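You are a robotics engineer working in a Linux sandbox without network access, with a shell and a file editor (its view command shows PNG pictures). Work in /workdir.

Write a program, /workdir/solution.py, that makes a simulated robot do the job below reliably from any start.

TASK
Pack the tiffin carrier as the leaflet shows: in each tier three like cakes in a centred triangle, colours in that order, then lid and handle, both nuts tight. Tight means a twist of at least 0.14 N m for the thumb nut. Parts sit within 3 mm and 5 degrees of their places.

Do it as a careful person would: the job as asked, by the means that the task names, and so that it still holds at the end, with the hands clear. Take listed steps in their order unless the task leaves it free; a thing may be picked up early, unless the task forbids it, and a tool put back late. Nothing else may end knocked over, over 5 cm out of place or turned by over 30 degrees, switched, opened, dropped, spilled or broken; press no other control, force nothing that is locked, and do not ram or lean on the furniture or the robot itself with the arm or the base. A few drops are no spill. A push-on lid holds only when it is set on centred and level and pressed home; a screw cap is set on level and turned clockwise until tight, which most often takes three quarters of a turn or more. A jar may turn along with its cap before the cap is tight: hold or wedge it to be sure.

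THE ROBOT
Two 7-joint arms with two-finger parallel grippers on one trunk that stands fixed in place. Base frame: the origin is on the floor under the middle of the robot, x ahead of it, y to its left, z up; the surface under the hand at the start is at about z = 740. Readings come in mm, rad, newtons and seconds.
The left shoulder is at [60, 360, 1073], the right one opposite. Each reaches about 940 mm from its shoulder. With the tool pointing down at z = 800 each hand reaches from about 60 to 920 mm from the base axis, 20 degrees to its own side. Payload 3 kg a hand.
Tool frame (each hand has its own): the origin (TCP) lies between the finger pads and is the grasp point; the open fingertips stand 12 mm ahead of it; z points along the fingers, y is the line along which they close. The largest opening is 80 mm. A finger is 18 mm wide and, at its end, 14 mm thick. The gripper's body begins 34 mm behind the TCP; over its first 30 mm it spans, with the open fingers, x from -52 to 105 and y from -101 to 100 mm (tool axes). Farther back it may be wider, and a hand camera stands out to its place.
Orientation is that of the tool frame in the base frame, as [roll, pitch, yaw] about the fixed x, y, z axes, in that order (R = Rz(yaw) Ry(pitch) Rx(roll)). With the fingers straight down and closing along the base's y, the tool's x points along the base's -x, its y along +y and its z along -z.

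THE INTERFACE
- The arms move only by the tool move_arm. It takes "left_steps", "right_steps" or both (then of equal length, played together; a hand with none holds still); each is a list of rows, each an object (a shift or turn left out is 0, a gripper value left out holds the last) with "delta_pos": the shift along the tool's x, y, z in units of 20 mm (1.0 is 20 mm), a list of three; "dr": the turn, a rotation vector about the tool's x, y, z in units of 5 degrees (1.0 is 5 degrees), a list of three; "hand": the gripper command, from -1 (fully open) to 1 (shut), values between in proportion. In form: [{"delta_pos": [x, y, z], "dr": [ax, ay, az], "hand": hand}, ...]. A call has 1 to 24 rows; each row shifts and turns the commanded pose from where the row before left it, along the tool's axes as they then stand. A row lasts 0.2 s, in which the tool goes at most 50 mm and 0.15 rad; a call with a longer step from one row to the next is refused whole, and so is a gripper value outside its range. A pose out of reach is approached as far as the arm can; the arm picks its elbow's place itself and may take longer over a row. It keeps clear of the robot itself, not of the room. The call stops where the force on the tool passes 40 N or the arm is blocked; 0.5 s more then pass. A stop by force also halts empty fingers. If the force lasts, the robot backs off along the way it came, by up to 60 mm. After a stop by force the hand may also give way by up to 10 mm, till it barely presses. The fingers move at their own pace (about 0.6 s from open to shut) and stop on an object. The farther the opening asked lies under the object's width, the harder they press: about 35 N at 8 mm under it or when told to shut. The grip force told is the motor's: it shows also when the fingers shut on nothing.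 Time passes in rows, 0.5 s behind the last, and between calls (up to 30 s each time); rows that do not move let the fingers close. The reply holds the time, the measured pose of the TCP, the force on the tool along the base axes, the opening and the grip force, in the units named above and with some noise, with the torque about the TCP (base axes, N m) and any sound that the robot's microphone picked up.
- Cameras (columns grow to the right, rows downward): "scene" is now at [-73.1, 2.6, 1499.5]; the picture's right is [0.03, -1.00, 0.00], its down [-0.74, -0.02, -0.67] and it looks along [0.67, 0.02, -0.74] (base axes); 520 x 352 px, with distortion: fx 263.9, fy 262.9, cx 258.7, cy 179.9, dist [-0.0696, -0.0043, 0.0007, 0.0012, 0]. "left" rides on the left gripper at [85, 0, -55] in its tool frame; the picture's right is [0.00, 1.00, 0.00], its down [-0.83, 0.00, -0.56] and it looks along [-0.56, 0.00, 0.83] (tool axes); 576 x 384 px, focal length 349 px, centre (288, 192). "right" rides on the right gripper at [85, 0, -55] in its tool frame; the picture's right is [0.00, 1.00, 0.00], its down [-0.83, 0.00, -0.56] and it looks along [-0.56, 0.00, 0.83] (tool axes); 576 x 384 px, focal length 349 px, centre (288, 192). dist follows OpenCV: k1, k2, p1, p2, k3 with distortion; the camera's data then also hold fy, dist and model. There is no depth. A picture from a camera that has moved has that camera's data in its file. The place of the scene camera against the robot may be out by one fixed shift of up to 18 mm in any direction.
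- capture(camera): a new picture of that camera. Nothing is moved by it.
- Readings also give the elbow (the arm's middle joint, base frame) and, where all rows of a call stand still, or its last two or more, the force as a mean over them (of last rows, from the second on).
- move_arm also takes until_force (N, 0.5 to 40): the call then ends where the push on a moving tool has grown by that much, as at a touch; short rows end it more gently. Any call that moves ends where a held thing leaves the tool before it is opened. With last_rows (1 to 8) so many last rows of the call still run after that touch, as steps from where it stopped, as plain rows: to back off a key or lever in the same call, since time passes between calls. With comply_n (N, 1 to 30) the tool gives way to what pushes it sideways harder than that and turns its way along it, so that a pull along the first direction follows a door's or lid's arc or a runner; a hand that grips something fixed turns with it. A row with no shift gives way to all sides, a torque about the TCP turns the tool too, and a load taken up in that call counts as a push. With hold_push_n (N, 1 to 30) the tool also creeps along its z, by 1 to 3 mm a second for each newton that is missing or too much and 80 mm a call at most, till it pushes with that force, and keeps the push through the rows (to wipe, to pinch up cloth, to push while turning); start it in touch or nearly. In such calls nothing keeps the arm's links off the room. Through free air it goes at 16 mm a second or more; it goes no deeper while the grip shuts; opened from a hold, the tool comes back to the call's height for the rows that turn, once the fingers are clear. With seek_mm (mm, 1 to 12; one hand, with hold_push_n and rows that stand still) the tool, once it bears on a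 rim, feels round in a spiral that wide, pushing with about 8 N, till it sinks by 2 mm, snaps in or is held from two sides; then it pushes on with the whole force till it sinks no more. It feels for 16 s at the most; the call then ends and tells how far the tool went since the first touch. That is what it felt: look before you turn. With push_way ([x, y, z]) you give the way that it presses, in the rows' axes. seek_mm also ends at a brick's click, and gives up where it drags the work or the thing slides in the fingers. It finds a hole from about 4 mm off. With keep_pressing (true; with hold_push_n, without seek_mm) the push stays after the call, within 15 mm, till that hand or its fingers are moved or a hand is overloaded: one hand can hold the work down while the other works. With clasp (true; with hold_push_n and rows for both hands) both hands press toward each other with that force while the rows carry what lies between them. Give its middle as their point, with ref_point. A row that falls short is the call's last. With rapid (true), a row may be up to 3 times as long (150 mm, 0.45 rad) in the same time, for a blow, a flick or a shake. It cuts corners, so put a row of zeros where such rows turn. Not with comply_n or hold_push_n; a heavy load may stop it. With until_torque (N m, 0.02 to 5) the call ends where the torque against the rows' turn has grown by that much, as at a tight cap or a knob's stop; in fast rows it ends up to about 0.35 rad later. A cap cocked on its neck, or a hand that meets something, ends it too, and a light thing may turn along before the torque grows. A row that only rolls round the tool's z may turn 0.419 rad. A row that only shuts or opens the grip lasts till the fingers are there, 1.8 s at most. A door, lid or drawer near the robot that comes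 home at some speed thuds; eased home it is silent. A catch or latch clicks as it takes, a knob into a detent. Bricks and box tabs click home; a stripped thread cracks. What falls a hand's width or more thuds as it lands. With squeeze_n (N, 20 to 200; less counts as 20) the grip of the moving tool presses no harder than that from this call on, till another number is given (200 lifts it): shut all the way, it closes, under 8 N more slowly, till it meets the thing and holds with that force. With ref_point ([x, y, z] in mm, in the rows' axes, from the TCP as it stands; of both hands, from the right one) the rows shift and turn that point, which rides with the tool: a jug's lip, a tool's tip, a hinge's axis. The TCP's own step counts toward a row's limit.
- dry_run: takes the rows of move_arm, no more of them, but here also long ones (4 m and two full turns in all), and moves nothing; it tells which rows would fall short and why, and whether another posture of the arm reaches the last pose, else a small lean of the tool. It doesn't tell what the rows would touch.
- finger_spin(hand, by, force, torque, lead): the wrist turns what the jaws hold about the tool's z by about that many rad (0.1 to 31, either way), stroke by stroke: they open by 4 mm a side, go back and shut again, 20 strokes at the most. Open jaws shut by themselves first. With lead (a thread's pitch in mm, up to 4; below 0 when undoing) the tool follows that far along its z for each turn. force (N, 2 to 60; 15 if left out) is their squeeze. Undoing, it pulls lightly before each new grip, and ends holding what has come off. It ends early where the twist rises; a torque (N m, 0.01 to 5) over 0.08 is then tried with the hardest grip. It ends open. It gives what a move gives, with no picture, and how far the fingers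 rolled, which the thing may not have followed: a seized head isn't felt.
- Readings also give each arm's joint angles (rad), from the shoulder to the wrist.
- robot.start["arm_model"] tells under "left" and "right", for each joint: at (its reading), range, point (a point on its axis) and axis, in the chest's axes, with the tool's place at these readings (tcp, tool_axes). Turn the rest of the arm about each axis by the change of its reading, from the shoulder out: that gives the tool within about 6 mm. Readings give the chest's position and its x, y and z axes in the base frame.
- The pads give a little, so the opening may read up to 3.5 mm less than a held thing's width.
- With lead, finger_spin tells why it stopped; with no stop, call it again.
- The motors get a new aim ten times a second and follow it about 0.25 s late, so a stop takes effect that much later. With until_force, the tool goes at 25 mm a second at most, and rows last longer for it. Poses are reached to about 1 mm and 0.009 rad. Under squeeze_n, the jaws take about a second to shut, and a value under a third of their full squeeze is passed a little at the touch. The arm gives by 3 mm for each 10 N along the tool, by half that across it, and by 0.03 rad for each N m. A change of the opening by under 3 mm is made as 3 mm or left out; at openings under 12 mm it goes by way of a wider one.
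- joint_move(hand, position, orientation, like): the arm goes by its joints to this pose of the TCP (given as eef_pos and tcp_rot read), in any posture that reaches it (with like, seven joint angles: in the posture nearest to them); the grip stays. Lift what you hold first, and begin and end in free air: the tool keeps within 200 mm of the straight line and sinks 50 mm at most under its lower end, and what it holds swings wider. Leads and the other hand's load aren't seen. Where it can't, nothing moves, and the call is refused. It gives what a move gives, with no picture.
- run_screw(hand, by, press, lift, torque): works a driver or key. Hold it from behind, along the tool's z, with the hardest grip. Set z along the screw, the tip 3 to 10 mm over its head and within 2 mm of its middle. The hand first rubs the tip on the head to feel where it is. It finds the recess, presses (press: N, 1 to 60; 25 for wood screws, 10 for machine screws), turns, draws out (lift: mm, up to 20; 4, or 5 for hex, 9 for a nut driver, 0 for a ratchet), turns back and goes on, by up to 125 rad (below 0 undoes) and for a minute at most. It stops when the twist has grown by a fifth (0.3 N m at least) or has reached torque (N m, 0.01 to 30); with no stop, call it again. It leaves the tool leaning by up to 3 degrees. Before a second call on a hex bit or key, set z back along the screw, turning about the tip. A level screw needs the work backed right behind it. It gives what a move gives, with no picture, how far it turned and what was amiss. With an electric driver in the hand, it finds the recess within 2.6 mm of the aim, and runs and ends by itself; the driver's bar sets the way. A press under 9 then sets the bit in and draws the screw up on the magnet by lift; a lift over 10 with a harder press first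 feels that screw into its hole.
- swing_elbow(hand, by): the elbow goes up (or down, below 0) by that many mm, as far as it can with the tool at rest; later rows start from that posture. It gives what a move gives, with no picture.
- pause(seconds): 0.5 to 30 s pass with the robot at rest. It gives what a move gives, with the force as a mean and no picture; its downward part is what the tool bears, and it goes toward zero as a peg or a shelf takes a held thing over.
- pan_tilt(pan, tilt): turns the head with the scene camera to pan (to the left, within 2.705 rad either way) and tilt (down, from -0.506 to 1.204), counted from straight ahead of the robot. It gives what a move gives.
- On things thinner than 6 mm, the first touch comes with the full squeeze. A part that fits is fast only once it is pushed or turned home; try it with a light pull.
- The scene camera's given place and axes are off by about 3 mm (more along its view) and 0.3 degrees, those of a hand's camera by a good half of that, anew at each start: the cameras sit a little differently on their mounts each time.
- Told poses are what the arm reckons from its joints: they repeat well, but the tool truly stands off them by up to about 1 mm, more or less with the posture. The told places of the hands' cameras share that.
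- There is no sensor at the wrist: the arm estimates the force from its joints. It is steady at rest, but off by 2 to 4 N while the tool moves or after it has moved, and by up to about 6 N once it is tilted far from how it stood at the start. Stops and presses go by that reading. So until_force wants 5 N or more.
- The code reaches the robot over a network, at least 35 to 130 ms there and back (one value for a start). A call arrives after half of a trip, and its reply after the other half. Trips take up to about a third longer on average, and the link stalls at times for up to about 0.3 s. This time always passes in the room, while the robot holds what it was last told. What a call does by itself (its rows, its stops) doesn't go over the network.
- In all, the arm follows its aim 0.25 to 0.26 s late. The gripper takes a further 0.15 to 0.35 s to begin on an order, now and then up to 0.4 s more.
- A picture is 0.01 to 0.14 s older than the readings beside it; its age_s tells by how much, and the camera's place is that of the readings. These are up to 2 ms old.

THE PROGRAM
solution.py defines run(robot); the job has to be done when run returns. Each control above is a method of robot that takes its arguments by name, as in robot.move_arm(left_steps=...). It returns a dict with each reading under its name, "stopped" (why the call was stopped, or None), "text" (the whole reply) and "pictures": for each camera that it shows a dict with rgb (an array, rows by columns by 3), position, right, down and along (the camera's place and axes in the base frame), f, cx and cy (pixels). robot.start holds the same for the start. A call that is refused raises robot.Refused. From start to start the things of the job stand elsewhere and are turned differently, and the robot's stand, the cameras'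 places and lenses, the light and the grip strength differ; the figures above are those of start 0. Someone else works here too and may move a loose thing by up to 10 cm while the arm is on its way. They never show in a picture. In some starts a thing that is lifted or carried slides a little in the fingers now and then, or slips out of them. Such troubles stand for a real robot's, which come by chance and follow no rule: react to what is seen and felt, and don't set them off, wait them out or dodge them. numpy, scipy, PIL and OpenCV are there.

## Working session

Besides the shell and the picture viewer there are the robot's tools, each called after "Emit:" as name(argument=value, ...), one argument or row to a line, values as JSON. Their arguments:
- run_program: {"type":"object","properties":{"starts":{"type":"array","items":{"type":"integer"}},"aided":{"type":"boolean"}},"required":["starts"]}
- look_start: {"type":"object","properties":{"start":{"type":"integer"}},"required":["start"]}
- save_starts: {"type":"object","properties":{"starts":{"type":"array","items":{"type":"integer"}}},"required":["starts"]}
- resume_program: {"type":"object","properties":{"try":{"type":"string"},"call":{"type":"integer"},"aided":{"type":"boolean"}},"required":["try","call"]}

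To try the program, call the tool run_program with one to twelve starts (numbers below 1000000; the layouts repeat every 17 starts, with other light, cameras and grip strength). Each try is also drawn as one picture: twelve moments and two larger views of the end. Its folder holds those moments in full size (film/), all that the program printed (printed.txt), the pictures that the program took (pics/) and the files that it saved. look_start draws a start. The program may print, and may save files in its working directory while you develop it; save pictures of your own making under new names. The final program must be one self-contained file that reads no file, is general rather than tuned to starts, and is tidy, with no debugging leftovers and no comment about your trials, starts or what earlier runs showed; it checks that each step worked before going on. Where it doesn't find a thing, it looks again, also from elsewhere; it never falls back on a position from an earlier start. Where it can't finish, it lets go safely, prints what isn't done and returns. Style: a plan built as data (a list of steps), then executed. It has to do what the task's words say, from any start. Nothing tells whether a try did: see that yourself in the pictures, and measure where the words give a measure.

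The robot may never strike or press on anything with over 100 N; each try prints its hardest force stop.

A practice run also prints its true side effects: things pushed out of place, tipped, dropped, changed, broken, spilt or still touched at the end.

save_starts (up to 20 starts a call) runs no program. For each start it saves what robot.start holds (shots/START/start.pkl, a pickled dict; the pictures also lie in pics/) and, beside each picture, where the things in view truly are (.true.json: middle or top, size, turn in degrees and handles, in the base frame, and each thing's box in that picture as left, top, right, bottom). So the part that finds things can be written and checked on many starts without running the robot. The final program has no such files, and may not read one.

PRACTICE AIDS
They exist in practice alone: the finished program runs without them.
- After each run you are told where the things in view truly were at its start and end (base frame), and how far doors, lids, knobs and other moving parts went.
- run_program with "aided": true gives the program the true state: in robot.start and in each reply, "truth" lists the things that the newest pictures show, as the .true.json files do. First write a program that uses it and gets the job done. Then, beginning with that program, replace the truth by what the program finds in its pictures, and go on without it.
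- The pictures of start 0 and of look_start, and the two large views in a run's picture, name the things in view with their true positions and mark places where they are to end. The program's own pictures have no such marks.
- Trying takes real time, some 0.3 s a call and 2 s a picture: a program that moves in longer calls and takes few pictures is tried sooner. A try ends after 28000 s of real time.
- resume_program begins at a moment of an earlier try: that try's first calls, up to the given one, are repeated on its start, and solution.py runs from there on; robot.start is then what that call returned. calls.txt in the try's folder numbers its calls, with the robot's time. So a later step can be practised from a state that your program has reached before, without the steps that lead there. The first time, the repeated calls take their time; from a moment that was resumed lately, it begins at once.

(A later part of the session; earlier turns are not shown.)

```bash
cd /workdir; ls; ls dev bak tmp | head -300; wc -l dev/p*.py
```

```text
__pycache__
bak
dev
pics
runs
shots
solution.py
start0
tmp
bak:
dev_0155
dev_0300
dev_1450
dev_1620
dev_1740
dev_1910
dev_2030
dev_2230
dev_2325

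dev:
base0.py
base1.py
build.sh
e1.py
e10.py
e11.py
e12.py
e2.py
e3.py
e4.py
e5.py
e5_body.py
e6.py
e6_body.py
e7.py
e8.py
e9.py
final.py
full.py
lab.py
mkresume.py
p0_head.py
p1_geom.py
p2_parts.py
p3_fit.py
p4_arm.py
p5_room.py
p6_hands.py
p7_pack.py
p8_plan.py
rec.py
resume.py
short.py
show.py
sim.py
state3.py
survey.py
x_touch.py

tmp:
a.png
a.txt
a0.png
a1.png
a10.png
a11.png
a12.png
a13.png
a2.png
a3.png
a4.png
a5.png
a6.png
a7.png
a8.png
a9.png
aa.txt
ab.txt
b.txt
ba.txt
basea.txt
baseb.txt
bb.txt
cakes.npy
cams.pkl
e.py
e1.py
e2.py
e3.py
e4.py
e5.py
e6.py
e7.py
ed.py
fail0.pkl
fail1.pkl
fail10.pkl
fail11.pkl
fail12.pkl
fail13.pkl
fail14.pkl
fail15.pkl
fail2.pkl
fail3.pkl
fail4.pkl
fail5.pkl
fail6.pkl
fail8.pkl
fail9.pkl
final.py
imsa.pkl
imsb.pkl
joints.pkl
l.txt
l2.txt
layout0.pkl
layout1.pkl
layout10.pkl
layout11.pkl
layout12.pkl
layout13.pkl
layout14.pkl
layout15.pkl
layout16.pkl
layout2.pkl
layout3.pkl
layout4.pkl
layout5.pkl
layout6.pkl
layout7.pkl
layout8.pkl
layout9.pkl
leaf.png
leaf2.png
m1a.txt
m1b.txt
p1.png
p1.py
p2.png
p3_old.py
picks.pkl
prof
r5.png
r7.png
restore.py
s.png
s1.png
s2.png
s40a.txt
s40b.txt
sc0.png
sc1.png
sc2.png
show3.sh
sim2.sh
sim3.sh
sim_all.txt
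simall.out
simall.sh
strips.py
t1.py
t10.py
t100.py
t101.py
t102.py
t103.py
t104.py
t105.py
t106.py
t107.py
t11.py
t110.py
t111.py
t112.py
t113.py
t114.py
t115.py
t116.py
t117.py
t118.py
t119.py
t12.py
t120.py
t121.py
t122.py
t123.py
t124.py
t125.py
t126.py
t127.py
t128.py
t13.py
t130.py
t131.py
t132.py
t133.py
t134.py
t135.py
t136.py
t137.py
t2.py
t20.py
t21.py
t22.py
t23.py
t24.py
t25.py
t26.py
t27.py
t28.py
t29.py
t3.py
t30.py
t31.py
t32.py
t33.py
t34.py
t35.py
t36.py
t4.py
t5.py
t50.py
t51.py
t52.py
t53.py
t54.py
t55.py
t56.py
t57.py
t58.py
t6.py
t60.py
t61.py
t62.py
t63.py
t64.py
t65.py
t66.py
t67.py
t68.py
t69.py
t7.py
t70.py
t71.py
t72.py
t73.py
t74.py
t8.py
t80.py
t81.py
t82.py
t83.py
t9.py
t90.py
t91.py
t92.py
t93.py
t94.py
t95.py
t96.py
t97.py
top.txt
v.py
    15 dev/p0_head.py
   158 dev/p1_geom.py
   283 dev/p2_parts.py
   274 dev/p3_fit.py
   210 dev/p4_arm.py
   227 dev/p5_room.py
   523 dev/p6_hands.py
   352 dev/p7_pack.py
    49 dev/p8_plan.py
  2091 total
```

```bash
cd /workdir; cat dev/sim.py; cat tmp/sim3.sh tmp/show3.sh; cat dev/build.sh
```

```text
exec(open('/workdir/dev/lab.py').read())
import time
class Bot:
    class Refused(Exception): pass
    def __init__(s,state):
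        s.start={'chest position':[0,0,1073],'pictures':{c:{'rgb':np.zeros((8,8,3),np.uint8)} for c in ('left','right')},**state}
        s.r=dict(s.start); s.r['time']=0; s.H=None; s.worst=(99,''); s.events=[]
        for c,y in (('left',520),('right',-520)): s.set(c,tool_pose((450,y,1110))); s.r[c+'_finger_gap']=80; s.r[c+'_grip_force']=0; s.r[c+'_joint angles']=[0]*7
        s.start=dict(s.r)
    def set(s,c,p): s.r[c+'_eef_pos']=place_of(p); s.r[c+'_tcp_rot']=Rotation.from_matrix(p[:3,:3]).as_euler('xyz')
    def pause(s,seconds): s.r['time']+=seconds+.5; return dict(s.r,stopped=None)
    def move_arm(s,**a):
        c='left' if 'left_steps' in a else 'right'; arm=s.H.arms[c=='right']; p=arm.pose; rows=a[c+'_steps']; assert len(rows)<=24
        cloud=s.H.cloud(arm.load,s.H.target) if s.check else None
        for r in rows:
            if 'hand' in r:
                g=40-40*r['hand']; t=s.H.target
                if t and norm(t.place-arm.place)<80 and g<sum(GRIPS[t.kind].held)/2+.1: s.r[c+'_finger_gap']=sum(GRIPS[t.kind].held)/2; s.r[c+'_grip_force']=2
                else: s.r[c+'_finger_gap']=g; s.r[c+'_grip_force']=0
                s.r['time']+=.5
            if 'dr' in r:
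                d=np.array(r['delta_pos'])*20; w=np.radians(np.array(r['dr'])*5); assert norm(d)<50 and norm(w)<.15,(d,w)
                p=p@nudged(np.eye(4),np.r_[d,w])
                if arm.ease(p)<-4: s.set(c,p); return dict(s.r,stopped='out of reach %.0f at %s turn %.0f'%(arm.ease(p),place_of(p),arm.wrist_turn(p)))
                if s.check:
                    k=s.H.clearance(arm,p,s.r[c+'_finger_gap'],cloud,10)
                    if k<s.worst[0]: s.worst=(round(k,1),s.H.doing,place_of(p))
            s.r['time']+=.3 if 'until_force' in a else .2
        s.r['time']+=.6; s.set(c,p); return dict(s.r,stopped=None)
Arm.look=lambda self:None
Arm.press=lambda self,target,force,stride=3:(self.move(target if target[2,3]>self.place[2]-15.5 and False else target,stride),False)[1]
class Sim(Packer):
    target=None; doing=''
    def locate(s,arm,thing):
        s.target=None; s.look_at(arm,thing.place+10*UP,190+1.2*thing.kind.radius,30*arm.sign,-26); s.target=thing; s.doing=thing.kind.name
    def hover(s,way,thing,view): s.travel(way.arm,raised(way.tool,50)); way.arm.set_gap(way.gap); return True
    def fit_carrier(s,views,fresh=()):
        for t in fresh: t.support,t.seen=1,100
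    def sight_load(s,arm): return None,0
    def thread(s,arm,over_seat): arm.move(over_seat(176 if arm.load.kind is NUT else 170 if arm.load.kind is HANDLE else 140),8)
    def sight_nut(s,arm,nut,tool):
        s.target=nut; s.doing='spin'
        for turn in (STROKE,0): s.travel(arm,raised(tool@pose(yaw=turn),45))
        return 1
    def screw_down(s,arm,nut,grasp,turns): arm.set_gap(36); arm.move(grasp()@pose(yaw=STROKE)); arm.move(grasp())
    def lower(s,arm,goal): arm.move(goal@inverse(arm.hold),8)
    def calibrate(s,arm,thing):
        for aside,lean in ((80,-12),(0,15),(0,-25),(-90,-12),(-175,-12)): s.look_at(arm,thing.place+thing.kind.height/3*UP,270,aside*arm.sign,lean)
        arm.mount=arm.mount+1e-6
    def find_moved(s,view,*i): return []
    def slide_frame(s,d,lanes):
        p=s.one(FRAME).pose.copy(); super().slide_frame(d,lanes); effort(p,d.aim)>1 and s.robot.events.append('SLIDE%s%+d'%(place_of(d.aim)[:2].astype(int),round(wrap(yaw_of(d.aim)-yaw_of(p)))))
    def set_aside(s,thing,*a,**k):
        p=thing.place; super().set_aside(thing,*a,**k); s.robot.events.append('%s%s>%s'%(thing.kind.name.replace(' ','_'),p[:2].astype(int),thing.place[:2].astype(int)))
def make(k,check=True,jiggle=None):
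    things,top,state=pickle.load(open(f'/workdir/tmp/layout{k}.pkl','rb'))
    b=Bot(state); b.check=check; H=Sim(b); H.robot=b; b.H=H; H.table_top=top
    H.things=[Thing(KINDS[n],p) for n,p in things]
    for t in H.things:
        if t.kind in CAKES: H.ground(t)
    return H

def random_layout(seed):
    """Parts drawn from the known layouts, relative to the table, with noise."""
    g=np.random.default_rng(seed); L=[pickle.load(open(f'/workdir/tmp/layout{k}.pkl','rb')) for k in range(17)]
    def origin(l): t=l[1].reshape(-1,2); return vec(t[:,0].min(),(t[:,1].min()+t[:,1].max())/2,0)
    k=int(g.integers(17)); H=make(k,False); o=origin(L[k]); H.things=[t for t in H.things if t.kind in (TRAY,LEAFLET)]
    for kind,count in STOCK.items():
        for n in range(count if kind.edges else 0):
            for attempt in range(500):
                l=L[g.integers(17)]; c=[p for nm,p in l[0] if nm==kind.name or kind in CAKES and 'cake' in nm]; p=c[g.integers(len(c))]
                q=place_of(p)-origin(l)+o+vec(*g.normal(0,15+attempt/5,2),0); q[2]=TABLE
                t=Thing(kind,pose(q,yaw_of(p)+g.normal(0,8))); reach=min(level_distance(q,a.shoulder) for a in H.arms)
                if reach>(882 if kind in (*CAKES,NUT) else 820 if kind in TIERS else 770) or H.inside_table(q)<(0 if kind in CAKES else kind.radius*.6): continue
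                foot=cKDTree(t.skin[:,:2])
                if all(foot.query(u.skin[:,:2])[0].min()>(22 if u.kind is not TRAY else 6) for u in H.things if not (u.kind is TRAY and kind in CAKES)): break
            else: raise Exception('no place')
            H.ground(t); H.things.append(t)
    return H
export OMP_NUM_THREADS=1 OPENBLAS_NUM_THREADS=1; cd /workdir; (python3 tmp/t83.py "list($1)[::2]" > tmp/$2a.txt 2>&1 &  python3 tmp/t83.py "list($1)[1::2]" > tmp/$2b.txt 2>&1; wait)
cat /workdir/tmp/$1a.txt /workdir/tmp/$1b.txt | sed "s/np.float64//g; s/  */ /g; s/\[ /[/g; s/there is no way to fetch the/NOWAY/g; s/_tier/T/g; s/_cake/C/g; s/thumb_//g" | cut -c1-${2:-300}
#!/bin/sh
cd /workdir; cat dev/p[0-9]_*.py dev/rec.py dev/$1 > solution.py; python3 -m py_compile solution.py
```

```bash
cd /workdir; cp -r dev bak/dev_0705; cat dev/p0_head.py dev/p1_geom.py dev/p2_parts.py
```

```text
"""Packs the tiffin carrier in the order of its leaflet.

Lengths are in mm and angles in degrees. A pose is a 4 x 4 matrix in the base frame. A part's own
origin is the middle of its underside, with x along the line through its two holes or rods.
"""
import functools
import itertools
import math
from collections import Counter, namedtuple

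import cv2
import numpy as np
from scipy.spatial import ConvexHull, cKDTree
from scipy.spatial.transform import Rotation


# ---------------------------------------------------------------- geometry

UP = np.array([0.0, 0.0, 1.0])


def vec(*values):
    return np.array(values, float)


def norm(v):
    return np.sqrt(np.einsum('...i,...i', v, v))


def level_distance(a, b):
    return norm((a - b)[..., :2])


def unit(v):
    return v / np.maximum(norm(v), 1e-9)[..., None]


def wrap(angle, period=360.0):
    return (angle + period / 2) % period - period / 2


def bearing(v):
    return math.degrees(math.atan2(v[1], v[0]))


def toward(angle):
    return vec(math.cos(math.radians(angle)), math.sin(math.radians(angle)), 0)


def pose(place=(0, 0, 0), yaw=0.0, pitch=0.0, roll=0.0):
    matrix = np.eye(4)
    matrix[:3, :3] = Rotation.from_euler('xyz', [roll, pitch, yaw], degrees=True).as_matrix()
    matrix[:3, 3] = place
    return matrix


def tool_pose(place, heading=0.0, lean=0.0):
    """Fingers down, the hand's camera facing `heading`, the fingertips leant that way by `lean`."""
    return pose(place, heading, -lean) @ np.diag([-1.0, 1.0, -1.0, 1.0])


def heading_of(tool):
    return bearing(tool[:3, 1]) - 90


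def place_of(matrix):
    return matrix[:3, 3].copy()


def yaw_of(matrix):
    return bearing(matrix[:3, 0])


def tilt_of(matrix):
    return math.degrees(math.acos(min(1.0, abs(matrix[2, 2]))))


def levelled(matrix):
    return pose(place_of(matrix), yaw_of(matrix))


def shifted(matrix, by):
    return pose(by) @ matrix


def raised(matrix, by):
    return shifted(matrix, by * UP)


def nudged(matrix, twist):
    """The pose shifted by twist[:3] and turned about its own origin by twist[3:] (rad, base axes)."""
    result = matrix.copy()
    result[:3, :3] = Rotation.from_rotvec(twist[3:]).as_matrix() @ matrix[:3, :3]
    result[:3, 3] += twist[:3]
    return result


def twist_between(start, end):
    turn = Rotation.from_matrix(end[:3, :3] @ start[:3, :3].T).as_rotvec()
    return np.r_[end[:3, 3] - start[:3, 3], turn]


def inverse(matrix):
    return np.linalg.inv(matrix)


def carried(matrix, points):
    return np.asarray(points, float) @ matrix[:3, :3].T + matrix[:3, 3]


def circle(radius, height, count, centre=(0, 0)):
    angle = (np.arange(count) + 0.5) * 2 * np.pi / count
    return np.c_[centre[0] + radius * np.cos(angle), centre[1] + radius * np.sin(angle), np.full(count, height)]


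# A solid is a box, or an upright cylinder with an optional bore; a shape is a list of solids.
Solid = namedtuple('Solid', 'centre half bore')


def box(x, y, z):
    spans = np.sort(np.array([x, y, z], float))
    return Solid(spans.mean(1), (spans[:, 1] - spans[:, 0]) / 2, None)


def drum(radius, z, centre=(0, 0), bore=0.0):
    return Solid(vec(*centre, (z[0] + z[1]) / 2), vec(radius, radius, abs(z[1] - z[0]) / 2), bore)


def distance_to(shape, points):
    """Signed distance from points to a shape."""
    least, (x, y, z) = np.full(points.shape[:-1], np.inf), np.moveaxis(points, -1, 0)
    for centre, half, bore in shape:
        if bore is None:
            over = [np.abs(x - centre[0]) - half[0], np.abs(y - centre[1]) - half[1]]
        else:
            radial = np.hypot(x - centre[0], y - centre[1])
            over = [np.maximum(radial - half[0], bore - radial) if bore else radial - half[0]]
        over = np.array([*over, np.abs(z - centre[2]) - half[2]])
        least = np.minimum(least, np.sqrt((np.maximum(over, 0) ** 2).sum(0)) + np.minimum(over.max(0), 0))
    return least


def hidden_by(shape, points, eye, shrink):
    """Which points' lines of sight pass through the shape, taken `shrink` smaller all round."""
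    ways, hidden = eye - points + 1e-9, np.zeros(len(points), bool)
    for centre, half, bore in shape:
        start, half = points - centre, np.maximum(half - shrink, 0)
        crossings = (np.array([-half, half])[:, None] - start) / ways
        enter = np.maximum(crossings.min(0).max(1), 2 / norm(ways))
        leave = np.minimum(crossings.max(0).min(1), 1)
        through = enter < leave
        if bore is not None:
            nearest = np.clip(-(start * ways)[:, :2].sum(1) / norm(ways[:, :2]) ** 2, enter, leave)
            radial = norm(start[:, :2] + np.array([nearest, enter, leave])[..., None] * ways[:, :2])
            through &= (radial[0] < half[0]) & (radial.max(0) > bore + shrink)
        hidden |= through
    return hidden


def skin_of(shape, spacing=4.0):
    """Points spread over a shape's surface."""
    clouds = []
    for centre, half, bore in shape:
        axes = [np.linspace(-h, h, int(2 * h / spacing) + 2) for h in half]
        grid = np.stack(np.meshgrid(*axes), -1).reshape(-1, 3)
        if bore is None:
            clouds.append(centre + grid[np.isclose(np.abs(grid), half).any(1)])
            continue
        radial = np.hypot(grid[:, 0], grid[:, 1])
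        clouds.append(centre + grid[np.isclose(grid[:, 2], half[2]) & (radial < half[0]) & (radial > bore)])
        clouds += [centre + circle(r, z, int(6.3 * r / spacing) + 4) for r in (half[0], bore) if r for z in axes[2]]
    return np.vstack(clouds)



# ---------------------------------------------------------------- the parts

TABLE = 740.0
HOLES = (-79.0, 79.0)
ROD_TOP, DISH_FLOOR, DISH_RIM = 180.0, 8.0, 12.0
TIER_RIM, TIER_FLOOR, EAR_UNDER, EAR_TOP = 47.0, 8.0, 34.0, 39.0
TIER_PITCH, HANDLE_SEAT, NUT_START, THREAD_PITCH = 42.0, 164.0, 176.0, 1.0
KNOB_TOP, BAR_TOP, NUT_TOP, TRAY_TOP = 30.0, 5.0, 14.0, 6.0
ON_ITS_SIDE, ON_ITS_RIM = pose(11.3 * UP, roll=-94), pose((0, -9, 13), roll=-90)

# An edge is a run of points with tangents, the part lying to the left as the camera sees it. Its
# tint weighs red, green and blue so that the left side is the higher; ANY takes every contrast.
Edge = namedtuple('Edge', 'points tangents tint')
ANY, LIGHT = vec(0, 0, 0), vec(0.58, 0.58, 0.58)


def ring(radius, height, eye, centre=(0, 0), tint=ANY, hole=False, side=0, spacing=3.0):
    """A level circle; side 1 keeps the arc that faces the eye, side -1 the far arc."""
    points = circle(radius, height, max(20, int(6.3 * radius / spacing)), centre)
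    outward = unit((points - vec(*centre, height)))
    keep = side * (unit(eye - points) * outward).sum(1) >= 0.05 * abs(side)
    return Edge(points[keep], np.cross(UP, outward[keep]) * (-1 if hole else 1), tint)


def line(start, end, tint=ANY, spacing=2.0):
    start, end = vec(*start), vec(*end)
    count = max(2, int(norm(end - start) / spacing))
    share = (np.arange(count)[:, None] + 0.5) / count
    return Edge(start + share * (end - start), np.tile(unit(end - start), (count, 1)), tint)


def flanks(radius, z, eye, centre=(0, 0), tint=ANY, spacing=2.0):
    """The two outlines of an upright cylinder."""
    middle = vec(*centre, 0)
    away = (eye - middle)[:2]
    spread = math.degrees(math.acos(min(1.0, radius / norm(away))))
    right, left = (middle + radius * toward(bearing(away) + sign * spread) for sign in (1, -1))
    return [line(right + z[0] * UP, right + z[1] * UP, tint, spacing),
            line(left + z[1] * UP, left + z[0] * UP, tint, spacing)]


def outline(profile, eye, tint):
    """The silhouette of a convex turned shape, given as (radius, height) pairs."""
    points = np.vstack([circle(radius, height, 60) for radius, height in profile])
    ahead = unit(points.mean(0) - eye)
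    right = unit(np.cross(ahead, UP + vec(1e-3, 0, 0)))
    rays = points - eye
    flat = np.c_[rays @ right, rays @ np.cross(right, ahead)] / (rays @ ahead)[:, None]
    corners = points[ConvexHull(flat).vertices]
    steps = np.roll(corners, -1, 0) - corners
    counts = np.ceil(norm(steps) / 2.5).astype(int)
    share = np.concatenate([(np.arange(n) + 0.5) / n for n in counts])[:, None]
    return Edge(np.repeat(corners, counts, 0) + share * np.repeat(steps, counts, 0),
                np.repeat(unit(steps), counts, 0), tint)


def frame_edges(eye):
    edges = [ring(64.9, DISH_RIM, eye), ring(61.4, DISH_RIM - 0.4, eye, hole=True, side=-1)]
    for x in HOLES:
        corners = [np.sign(x) * vec(along, across, 0) + 4.5 * UP
                   for along, across in ((67, -11), (90, -11), (90, 11), (67, 11))]
        edges += [line(a, b) for a, b in zip(corners, corners[1:])]
        edges += flanks(3.1, (8, ROD_TOP - 24), eye, (x, 0), spacing=4)
        edges += flanks(3.0, (ROD_TOP - 22, ROD_TOP - 2), eye, (x, 0), spacing=0.8)
        edges.append(ring(2.0, ROD_TOP, eye, (x, 0), side=-1))
    return edges


def tier_edges(eye):
    close = norm(eye - TIER_RIM * UP) < 130
    step = 1.2 if close else 3.0
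    edges = [ring(64.0, TIER_RIM, eye, side=-1), ring(64.0, TIER_RIM - 0.3, eye, tint=LIGHT, side=1, spacing=step),
             ring(61.0, TIER_RIM, eye, tint=LIGHT, hole=True), *flanks(64.0, (6, TIER_RIM - 4), eye, spacing=step)]
    if close:
        edges.append(ring(64.4, TIER_RIM - 2, eye, tint=-LIGHT, side=1, spacing=step))
    for x in HOLES:
        ear = ring(9.5, EAR_TOP, eye, (x, 0), spacing=1.2)
        free = np.abs(ear.points[:, 0]) > abs(x) - 6
        edges += [Edge(ear.points[free], ear.tangents[free], ANY),
                  ring(4.45, EAR_TOP, eye, (x, 0), hole=True, spacing=0.9)]
    return edges


def lid_edges(eye):
    return [ring(65.3, 7.2, eye, tint=vec(-0.3, 0.9, 0.3)), ring(17.9, 28.5, eye, tint=-LIGHT, side=-1, spacing=2),
            ring(16.7, 15.0, eye, tint=-LIGHT, side=1, spacing=2), *flanks(17.6, (18, 27), eye, tint=-LIGHT)]


def bar_edges(eye):
    corners = [(x, y, BAR_TOP) for x, y in ((-91, -11), (91, -11), (91, 11), (-91, 11), (-91, -11))]
    edges = [line(a, b) for a, b in zip(corners, corners[1:])]
    for s in (-1, 1):
        edges += [line((36.8 * s, -8 * s, 41.5), (36.8 * s, 8 * s, 41.5), LIGHT, spacing=1),
                  line((34.3 * s, 8 * s, 41.5), (34.3 * s, -8 * s, 41.5), LIGHT, spacing=1)]
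    return edges


def handle_edges(eye):
    return bar_edges(eye) + [ring(4.5, BAR_TOP, eye, (x, 0), hole=True, spacing=0.8) for x in HOLES]


def fallen_handle_edges(eye):
    edges = []
    for x, y, z in (((-91, 91), -11, (0, BAR_TOP)), ((-37, -34), -8, (8, 41.7)), ((34, 37), -8, (8, 41.7))):
        corners = carried(ON_ITS_SIDE, [(x[i], y, z[k]) for i, k in ((0, 0), (1, 0), (1, 1), (0, 1), (0, 0))])
        edges += [line(a, b, LIGHT) for a, b in zip(corners, corners[1:])]
    return edges


def nut_edges(eye):
    return [ring(12.8, NUT_TOP, eye, tint=ANY if norm(eye) < 130 else vec(0.4, 0.8, -0.45), spacing=1.5),
            ring(3.0, NUT_TOP, eye, tint=vec(0.7, 0.7, 0), hole=True, spacing=0.8)]


def upturned_nut_edges(eye):
    return [ring(12.8, 10, eye, tint=vec(0.4, 0.8, -0.45), spacing=1.5),
            ring(8.0, NUT_TOP, eye, tint=LIGHT, side=1, spacing=1.5),
            ring(3.4, NUT_TOP, eye, tint=vec(0.7, 0.7, 0), hole=True, spacing=0.8)]


def fallen_nut_edges(eye):
    eye, parts, edges = carried(inverse(ON_ITS_RIM), eye), ((12.8, (4, NUT_TOP)), (8, (0, 4))), []
    for (radius, heights), other in itertools.permutations(parts):
        points, tangents, tint = outline([(radius, height) for height in heights], eye, vec(0.3, 0.3, -0.9))
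        free = ~hidden_by([drum(*other)], 2 * points - eye, eye, 0)
        edges.append(Edge(carried(ON_ITS_RIM, points[free]), tangents[free] @ ON_ITS_RIM[:3, :3].T, tint))
    return edges


def ang_ku_edges(eye):
    return [outline([(17.7, 0.6), (18.4, 7.4), (17.1, 14.2), (9.6, 20.5)], eye, vec(0.7, -0.7, -0.1))]


def pandan_edges(eye):
    return [outline([(15.5, 0.1), (18.6, 16.9), (16.4, 20.0)], eye, vec(-0.55, 0.8, -0.25)),
            outline([(9.6, 17.9), (8.3, 21.5)], eye, vec(0.6, 0.3, 0.75))]


def apam_edges(eye):
    return [outline([(17.8, 14.5), (18.8, 17.3), (15.0, 23.8)], eye, vec(0.4, 0.4, -0.8))]


# Bounds on log(red / green), log(blue / green) and green in a balanced picture.
COLOURS = {
    'table': ((0.22, -0.42, 30), (0.42, -0.16, 160)),
    'steel': ((-0.03, -0.21, 95), (0.14, 0.08, 999)),
    'slate': ((-0.22, -0.06, 20), (0.04, 0.25, 125)),
    'mint': ((-0.50, -0.45, 45), (-0.07, -0.06, 999)),
    'pink': ((0.22, -0.10, 40), (0.70, 0.18, 999)),
    'cream': ((0.02, -0.56, 70), (0.20, -0.21, 999)),
    'brass': ((0.22, -3.00, 55), (0.48, -0.68, 150)),
    'knurl': ((0.10, -3.00, 30), (0.68, -0.70, 190)),
    'red': ((0.70, -1.00, 5), (3.00, 0.35, 999)),
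    'leaf': ((-1.20, -2.00, 20), (-0.18, -0.45, 999)),
    'yellow': ((-0.02, -3.00, 105), (0.28, -0.70, 999)),
}

# A patch is a level solid of which some share, all or none, shows a colour from above.
Patch = namedtuple('Patch', 'colour solid share')


def disc(colour, height, radius, bore=0.0, share=1.0):
    return Patch(colour, drum(radius, (height - 1, height + 1), bore=bore), share)


def strip(colour, height, x, y, share=1.0):
    return Patch(colour, box(x, y, (height - 1, height + 1)), share)


class Kind:
    """What a sort of thing looks like. Turned by `period` it looks the same; 0 stands for round."""

    def __init__(self, name, shape, patches, edges=None, period=0, yaws=(0,), roughness=0.0):
        self.name, self.shape, self.patches, self.edges = name, shape, patches, edges
        self.period, self.yaws, self.roughness = period, yaws, roughness
        self.skin = skin_of(shape, 4.0 if edges else 8.0)
        self.radius, self.height = norm(self.skin[:, :2]).max(), self.skin[:, 2].max()


def tier_kind(name, colour):
    shape = [drum(64, (0, TIER_FLOOR)), drum(64, (0, TIER_RIM), bore=61),
             *(drum(9.5, (EAR_UNDER, EAR_TOP), (x, 0), bore=4.45) for x in HOLES)]
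    patches = [disc(colour, TIER_RIM, 61, 45), disc(colour, TIER_RIM, 78, 68, share=0), disc('slate', 28, 14, share=0)]
    return Kind(name, shape, patches, tier_edges, period=180)


def cake_kind(name, height, edges, patches, roughness):
    return Kind(name, [drum(18.5, (0, height - 5)), drum(9, (0, height))], patches, edges, roughness=roughness)


FRAME = Kind('frame', [drum(65, (0, DISH_FLOOR)), drum(65, (0, DISH_RIM), bore=61), box((-90, 90), (-11, 11), (0, 4.5)),
                       *(drum(3, (0, ROD_TOP), (x, 0)) for x in HOLES)],
             [disc('steel', 10, 58), disc('table', 10, 82, 70)], frame_edges, period=180)
GREEN_TIER, PINK_TIER = tier_kind('green tier', 'mint'), tier_kind('pink tier', 'pink')
CREAM_TIER = tier_kind('cream tier', 'cream')
LID = Kind('lid', [drum(65, (0, 7)), drum(48, (0, 11)), drum(28, (0, 14)), drum(17, (0, KNOB_TOP))],
           [disc('mint', 10, 60, 36), disc('slate', 28, 14)], lid_edges)
HANDLE = Kind('handle', [box((-91, 91), (-11, 11), (0, BAR_TOP)), box((-37, 37), (-8, 8), (28, 43.5)),
                         *(box((s * 34, s * 37), (-8, 8), (0, 41.7)) for s in (-1, 1))],
              [strip('steel', 5, (55, 89), (-9, 9)), strip('steel', 5, (-89, -55), (-9, 9)),
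               strip('steel', 5, (-89, 89), (15, 23), share=0), strip('steel', 5, (-89, 89), (-23, -15), share=0),
               strip('steel', 36, (-28, 28), (-4, 4), share=0)], handle_edges, period=180, yaws=range(0, 180, 5))
FITTED_HANDLE = Kind('handle', HANDLE.shape,
                     [disc('mint', -22, 64, 45, share=0.9), disc('mint', -23, 74, 67, share=0),
                      strip('mint', 36, (-28, 28), (-5, 5), share=0),
                      *(strip('steel', 5, (s * 42, s * 64), (-9, 9), 0.8) for s in (-1, 1))],
                     bar_edges, period=180, yaws=range(0, 180, 5))
FALLEN_HANDLE = Kind('handle', [box((-91, 91), (0, 6), (0, 22)), box((-37, 37), (6, 44), (0, 17))],
                     [strip('steel', 22, (-89, 89), (-3, 9), 0.4), strip('steel', 22, (-89, 89), (-19, -11), 0),
                      *(strip('steel', 18, (s * 31, s * 40), (12, 41), 0.25) for s in (-1, 1)),
                      strip('table', 18, (-89, 89), (14, 60), 0.6), strip('table', 22, (-89, 89), (-30, -11), 0.6)],
                     fallen_handle_edges, period=360, yaws=range(0, 360, 5))
NUT = Kind('thumb nut', [drum(13, (0, NUT_TOP))], [disc('brass', 13, 10.5, 5), disc('brass', 13, 22, 16, share=0)],
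           nut_edges, roughness=0.15)
UPTURNED_NUT = Kind('thumb nut', [drum(13, (0, 10)), drum(8, (0, NUT_TOP))], NUT.patches, upturned_nut_edges,
                    roughness=0.15)
FALLEN_NUT = Kind('thumb nut', [box((-13, 13), (-5, 5), (9, 17)), box((-9, 9), (-5, 5), (4, 22)),
                                box((-4, 4), (-5, 5), (0, 26)), box((-6, 6), (-9, -5), (7, 19))],
                  [disc('knurl', 16, 6), disc('knurl', 16, 28, 22, share=0)], fallen_nut_edges, 360, roughness=0.3)
ANG_KU = cake_kind('red cake', 22, ang_ku_edges, [disc('red', 16, 14), disc('red', 16, 27, 22, share=0)], 0.4)
PANDAN = cake_kind('green cake', 23, pandan_edges, [disc('steel', 25, 5), disc('leaf', 23, 17, 12.5)], 0.4)
APAM = cake_kind('yellow cake', 26, apam_edges, [disc('yellow', 24, 15), disc('yellow', 24, 27, 22, share=0)], 0.7)
TRAY = Kind('tray', [box((-66, 66), (-166, 166), (0, TRAY_TOP))],
            [strip('leaf', 6, (-58, 58), (-158, 158)), strip('table', 6, (-66, 66), (-166, 166), share=0)],
            yaws=range(-20, 21, 2))
LEAFLET = Kind('leaflet', [box((0.577 * z - 4, 0.577 * z + 16), (-215, 215), (z, z + 18)) for z in range(0, 270, 18)],
               [strip('steel', 14, (2, 14), (-205, 205)), strip('steel', 90, (40, 64), (-205, 205)),
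                strip('table', 0, (-24, -6), (-205, 205))], yaws=range(-20, 21, 2))
CARRIER = Kind('carrier', [drum(65, (0, 145)), box((-91, 91), (-11, 11), (0, 4.5)), box((-37, 37), (-8, 8), (145, 208)),
                           *(drum(11, (0, ROD_TOP), (x, 0)) for x in HOLES)], [])
CAKES, TIERS = (ANG_KU, PANDAN, APAM), (GREEN_TIER, PINK_TIER, CREAM_TIER)
SMALL = (*CAKES, NUT, UPTURNED_NUT, FALLEN_NUT)
FALLEN, LYING = {HANDLE: FALLEN_HANDLE, NUT: FALLEN_NUT}, {HANDLE: ON_ITS_SIDE, NUT: ON_ITS_RIM}
CONVINCING = {**dict.fromkeys(CAKES, 0.3), FALLEN_NUT: 0.8}
STOCK = {TRAY: 1, LEAFLET: 1, FRAME: 1, LID: 1, HANDLE: 1, **dict.fromkeys(TIERS, 1), NUT: 2, **dict.fromkeys(CAKES, 3)}


class Thing:
    """One thing in the room; `support` is the share of its edges that the last fit found."""

    def __init__(self, kind, where):
        self.kind, self.pose = kind, where.copy()
        self.support, self.seen = 0.0, 0

    @property
    def place(self):
        return place_of(self.pose)

    @property
    def skin(self):
        return carried(self.pose, self.kind.skin)

    @property
    def confirmed(self):
        return self.seen >= 20 and self.support > CONVINCING.get(self.kind, 0.6)

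    def distance(self, points):
        return distance_to(self.kind.shape, carried(inverse(self.pose), points))


HAND_CORNERS = [(x, side * y, z) for x, y, z in ((109, 14, -45), (-52, 18, -41), (19, 101, -34), (-19, 101, -34))
                for side in (-1, 1)]


@functools.cache
def hand_shape(gap):
    """The gripper and wrist in the tool frame, with the fingers `gap` apart."""
    shape = [box((-18.5, 18.5), (-101, 101), (-100, -34)), box((-22, 22), (0, 101), (-100, -55)),
             box((-26, 26), (-55, 55), (-100, -34)), drum(34, (-110, -65)), drum(45, (-260, -100)),
             box((-32, 32), (0, 92), (-160, -88)), box((-39, 39), (0, 55), (-160, -95)),
             drum(26, (-145, -103), (-45, 45)), box((-8, 8), (-108, -40), (-122, -80)),
             box((-52, -25), (-18, 18), (-82, -41)), box((71, 109), (-14, 14), (-83, -45)),
             box((25, 80), (-6, 6), (-96, -66))]
    return shape + finger_shape(gap)


def finger_shape(gap):
    sections = ((9, 0, 15, (-7, 12)), (9.5, 6, 19, (-14, -7)), (10, 10, 22.2, (-19, -14)),
                (10, 11, 24.2, (-24, -19)), (10.5, 12, 26, (-34, -24)))
    return [box((-half, half), (s * (gap / 2 + inner), s * (gap / 2 + outer)), z)
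            for half, inner, outer, z in sections for s in (-1, 1)]
```

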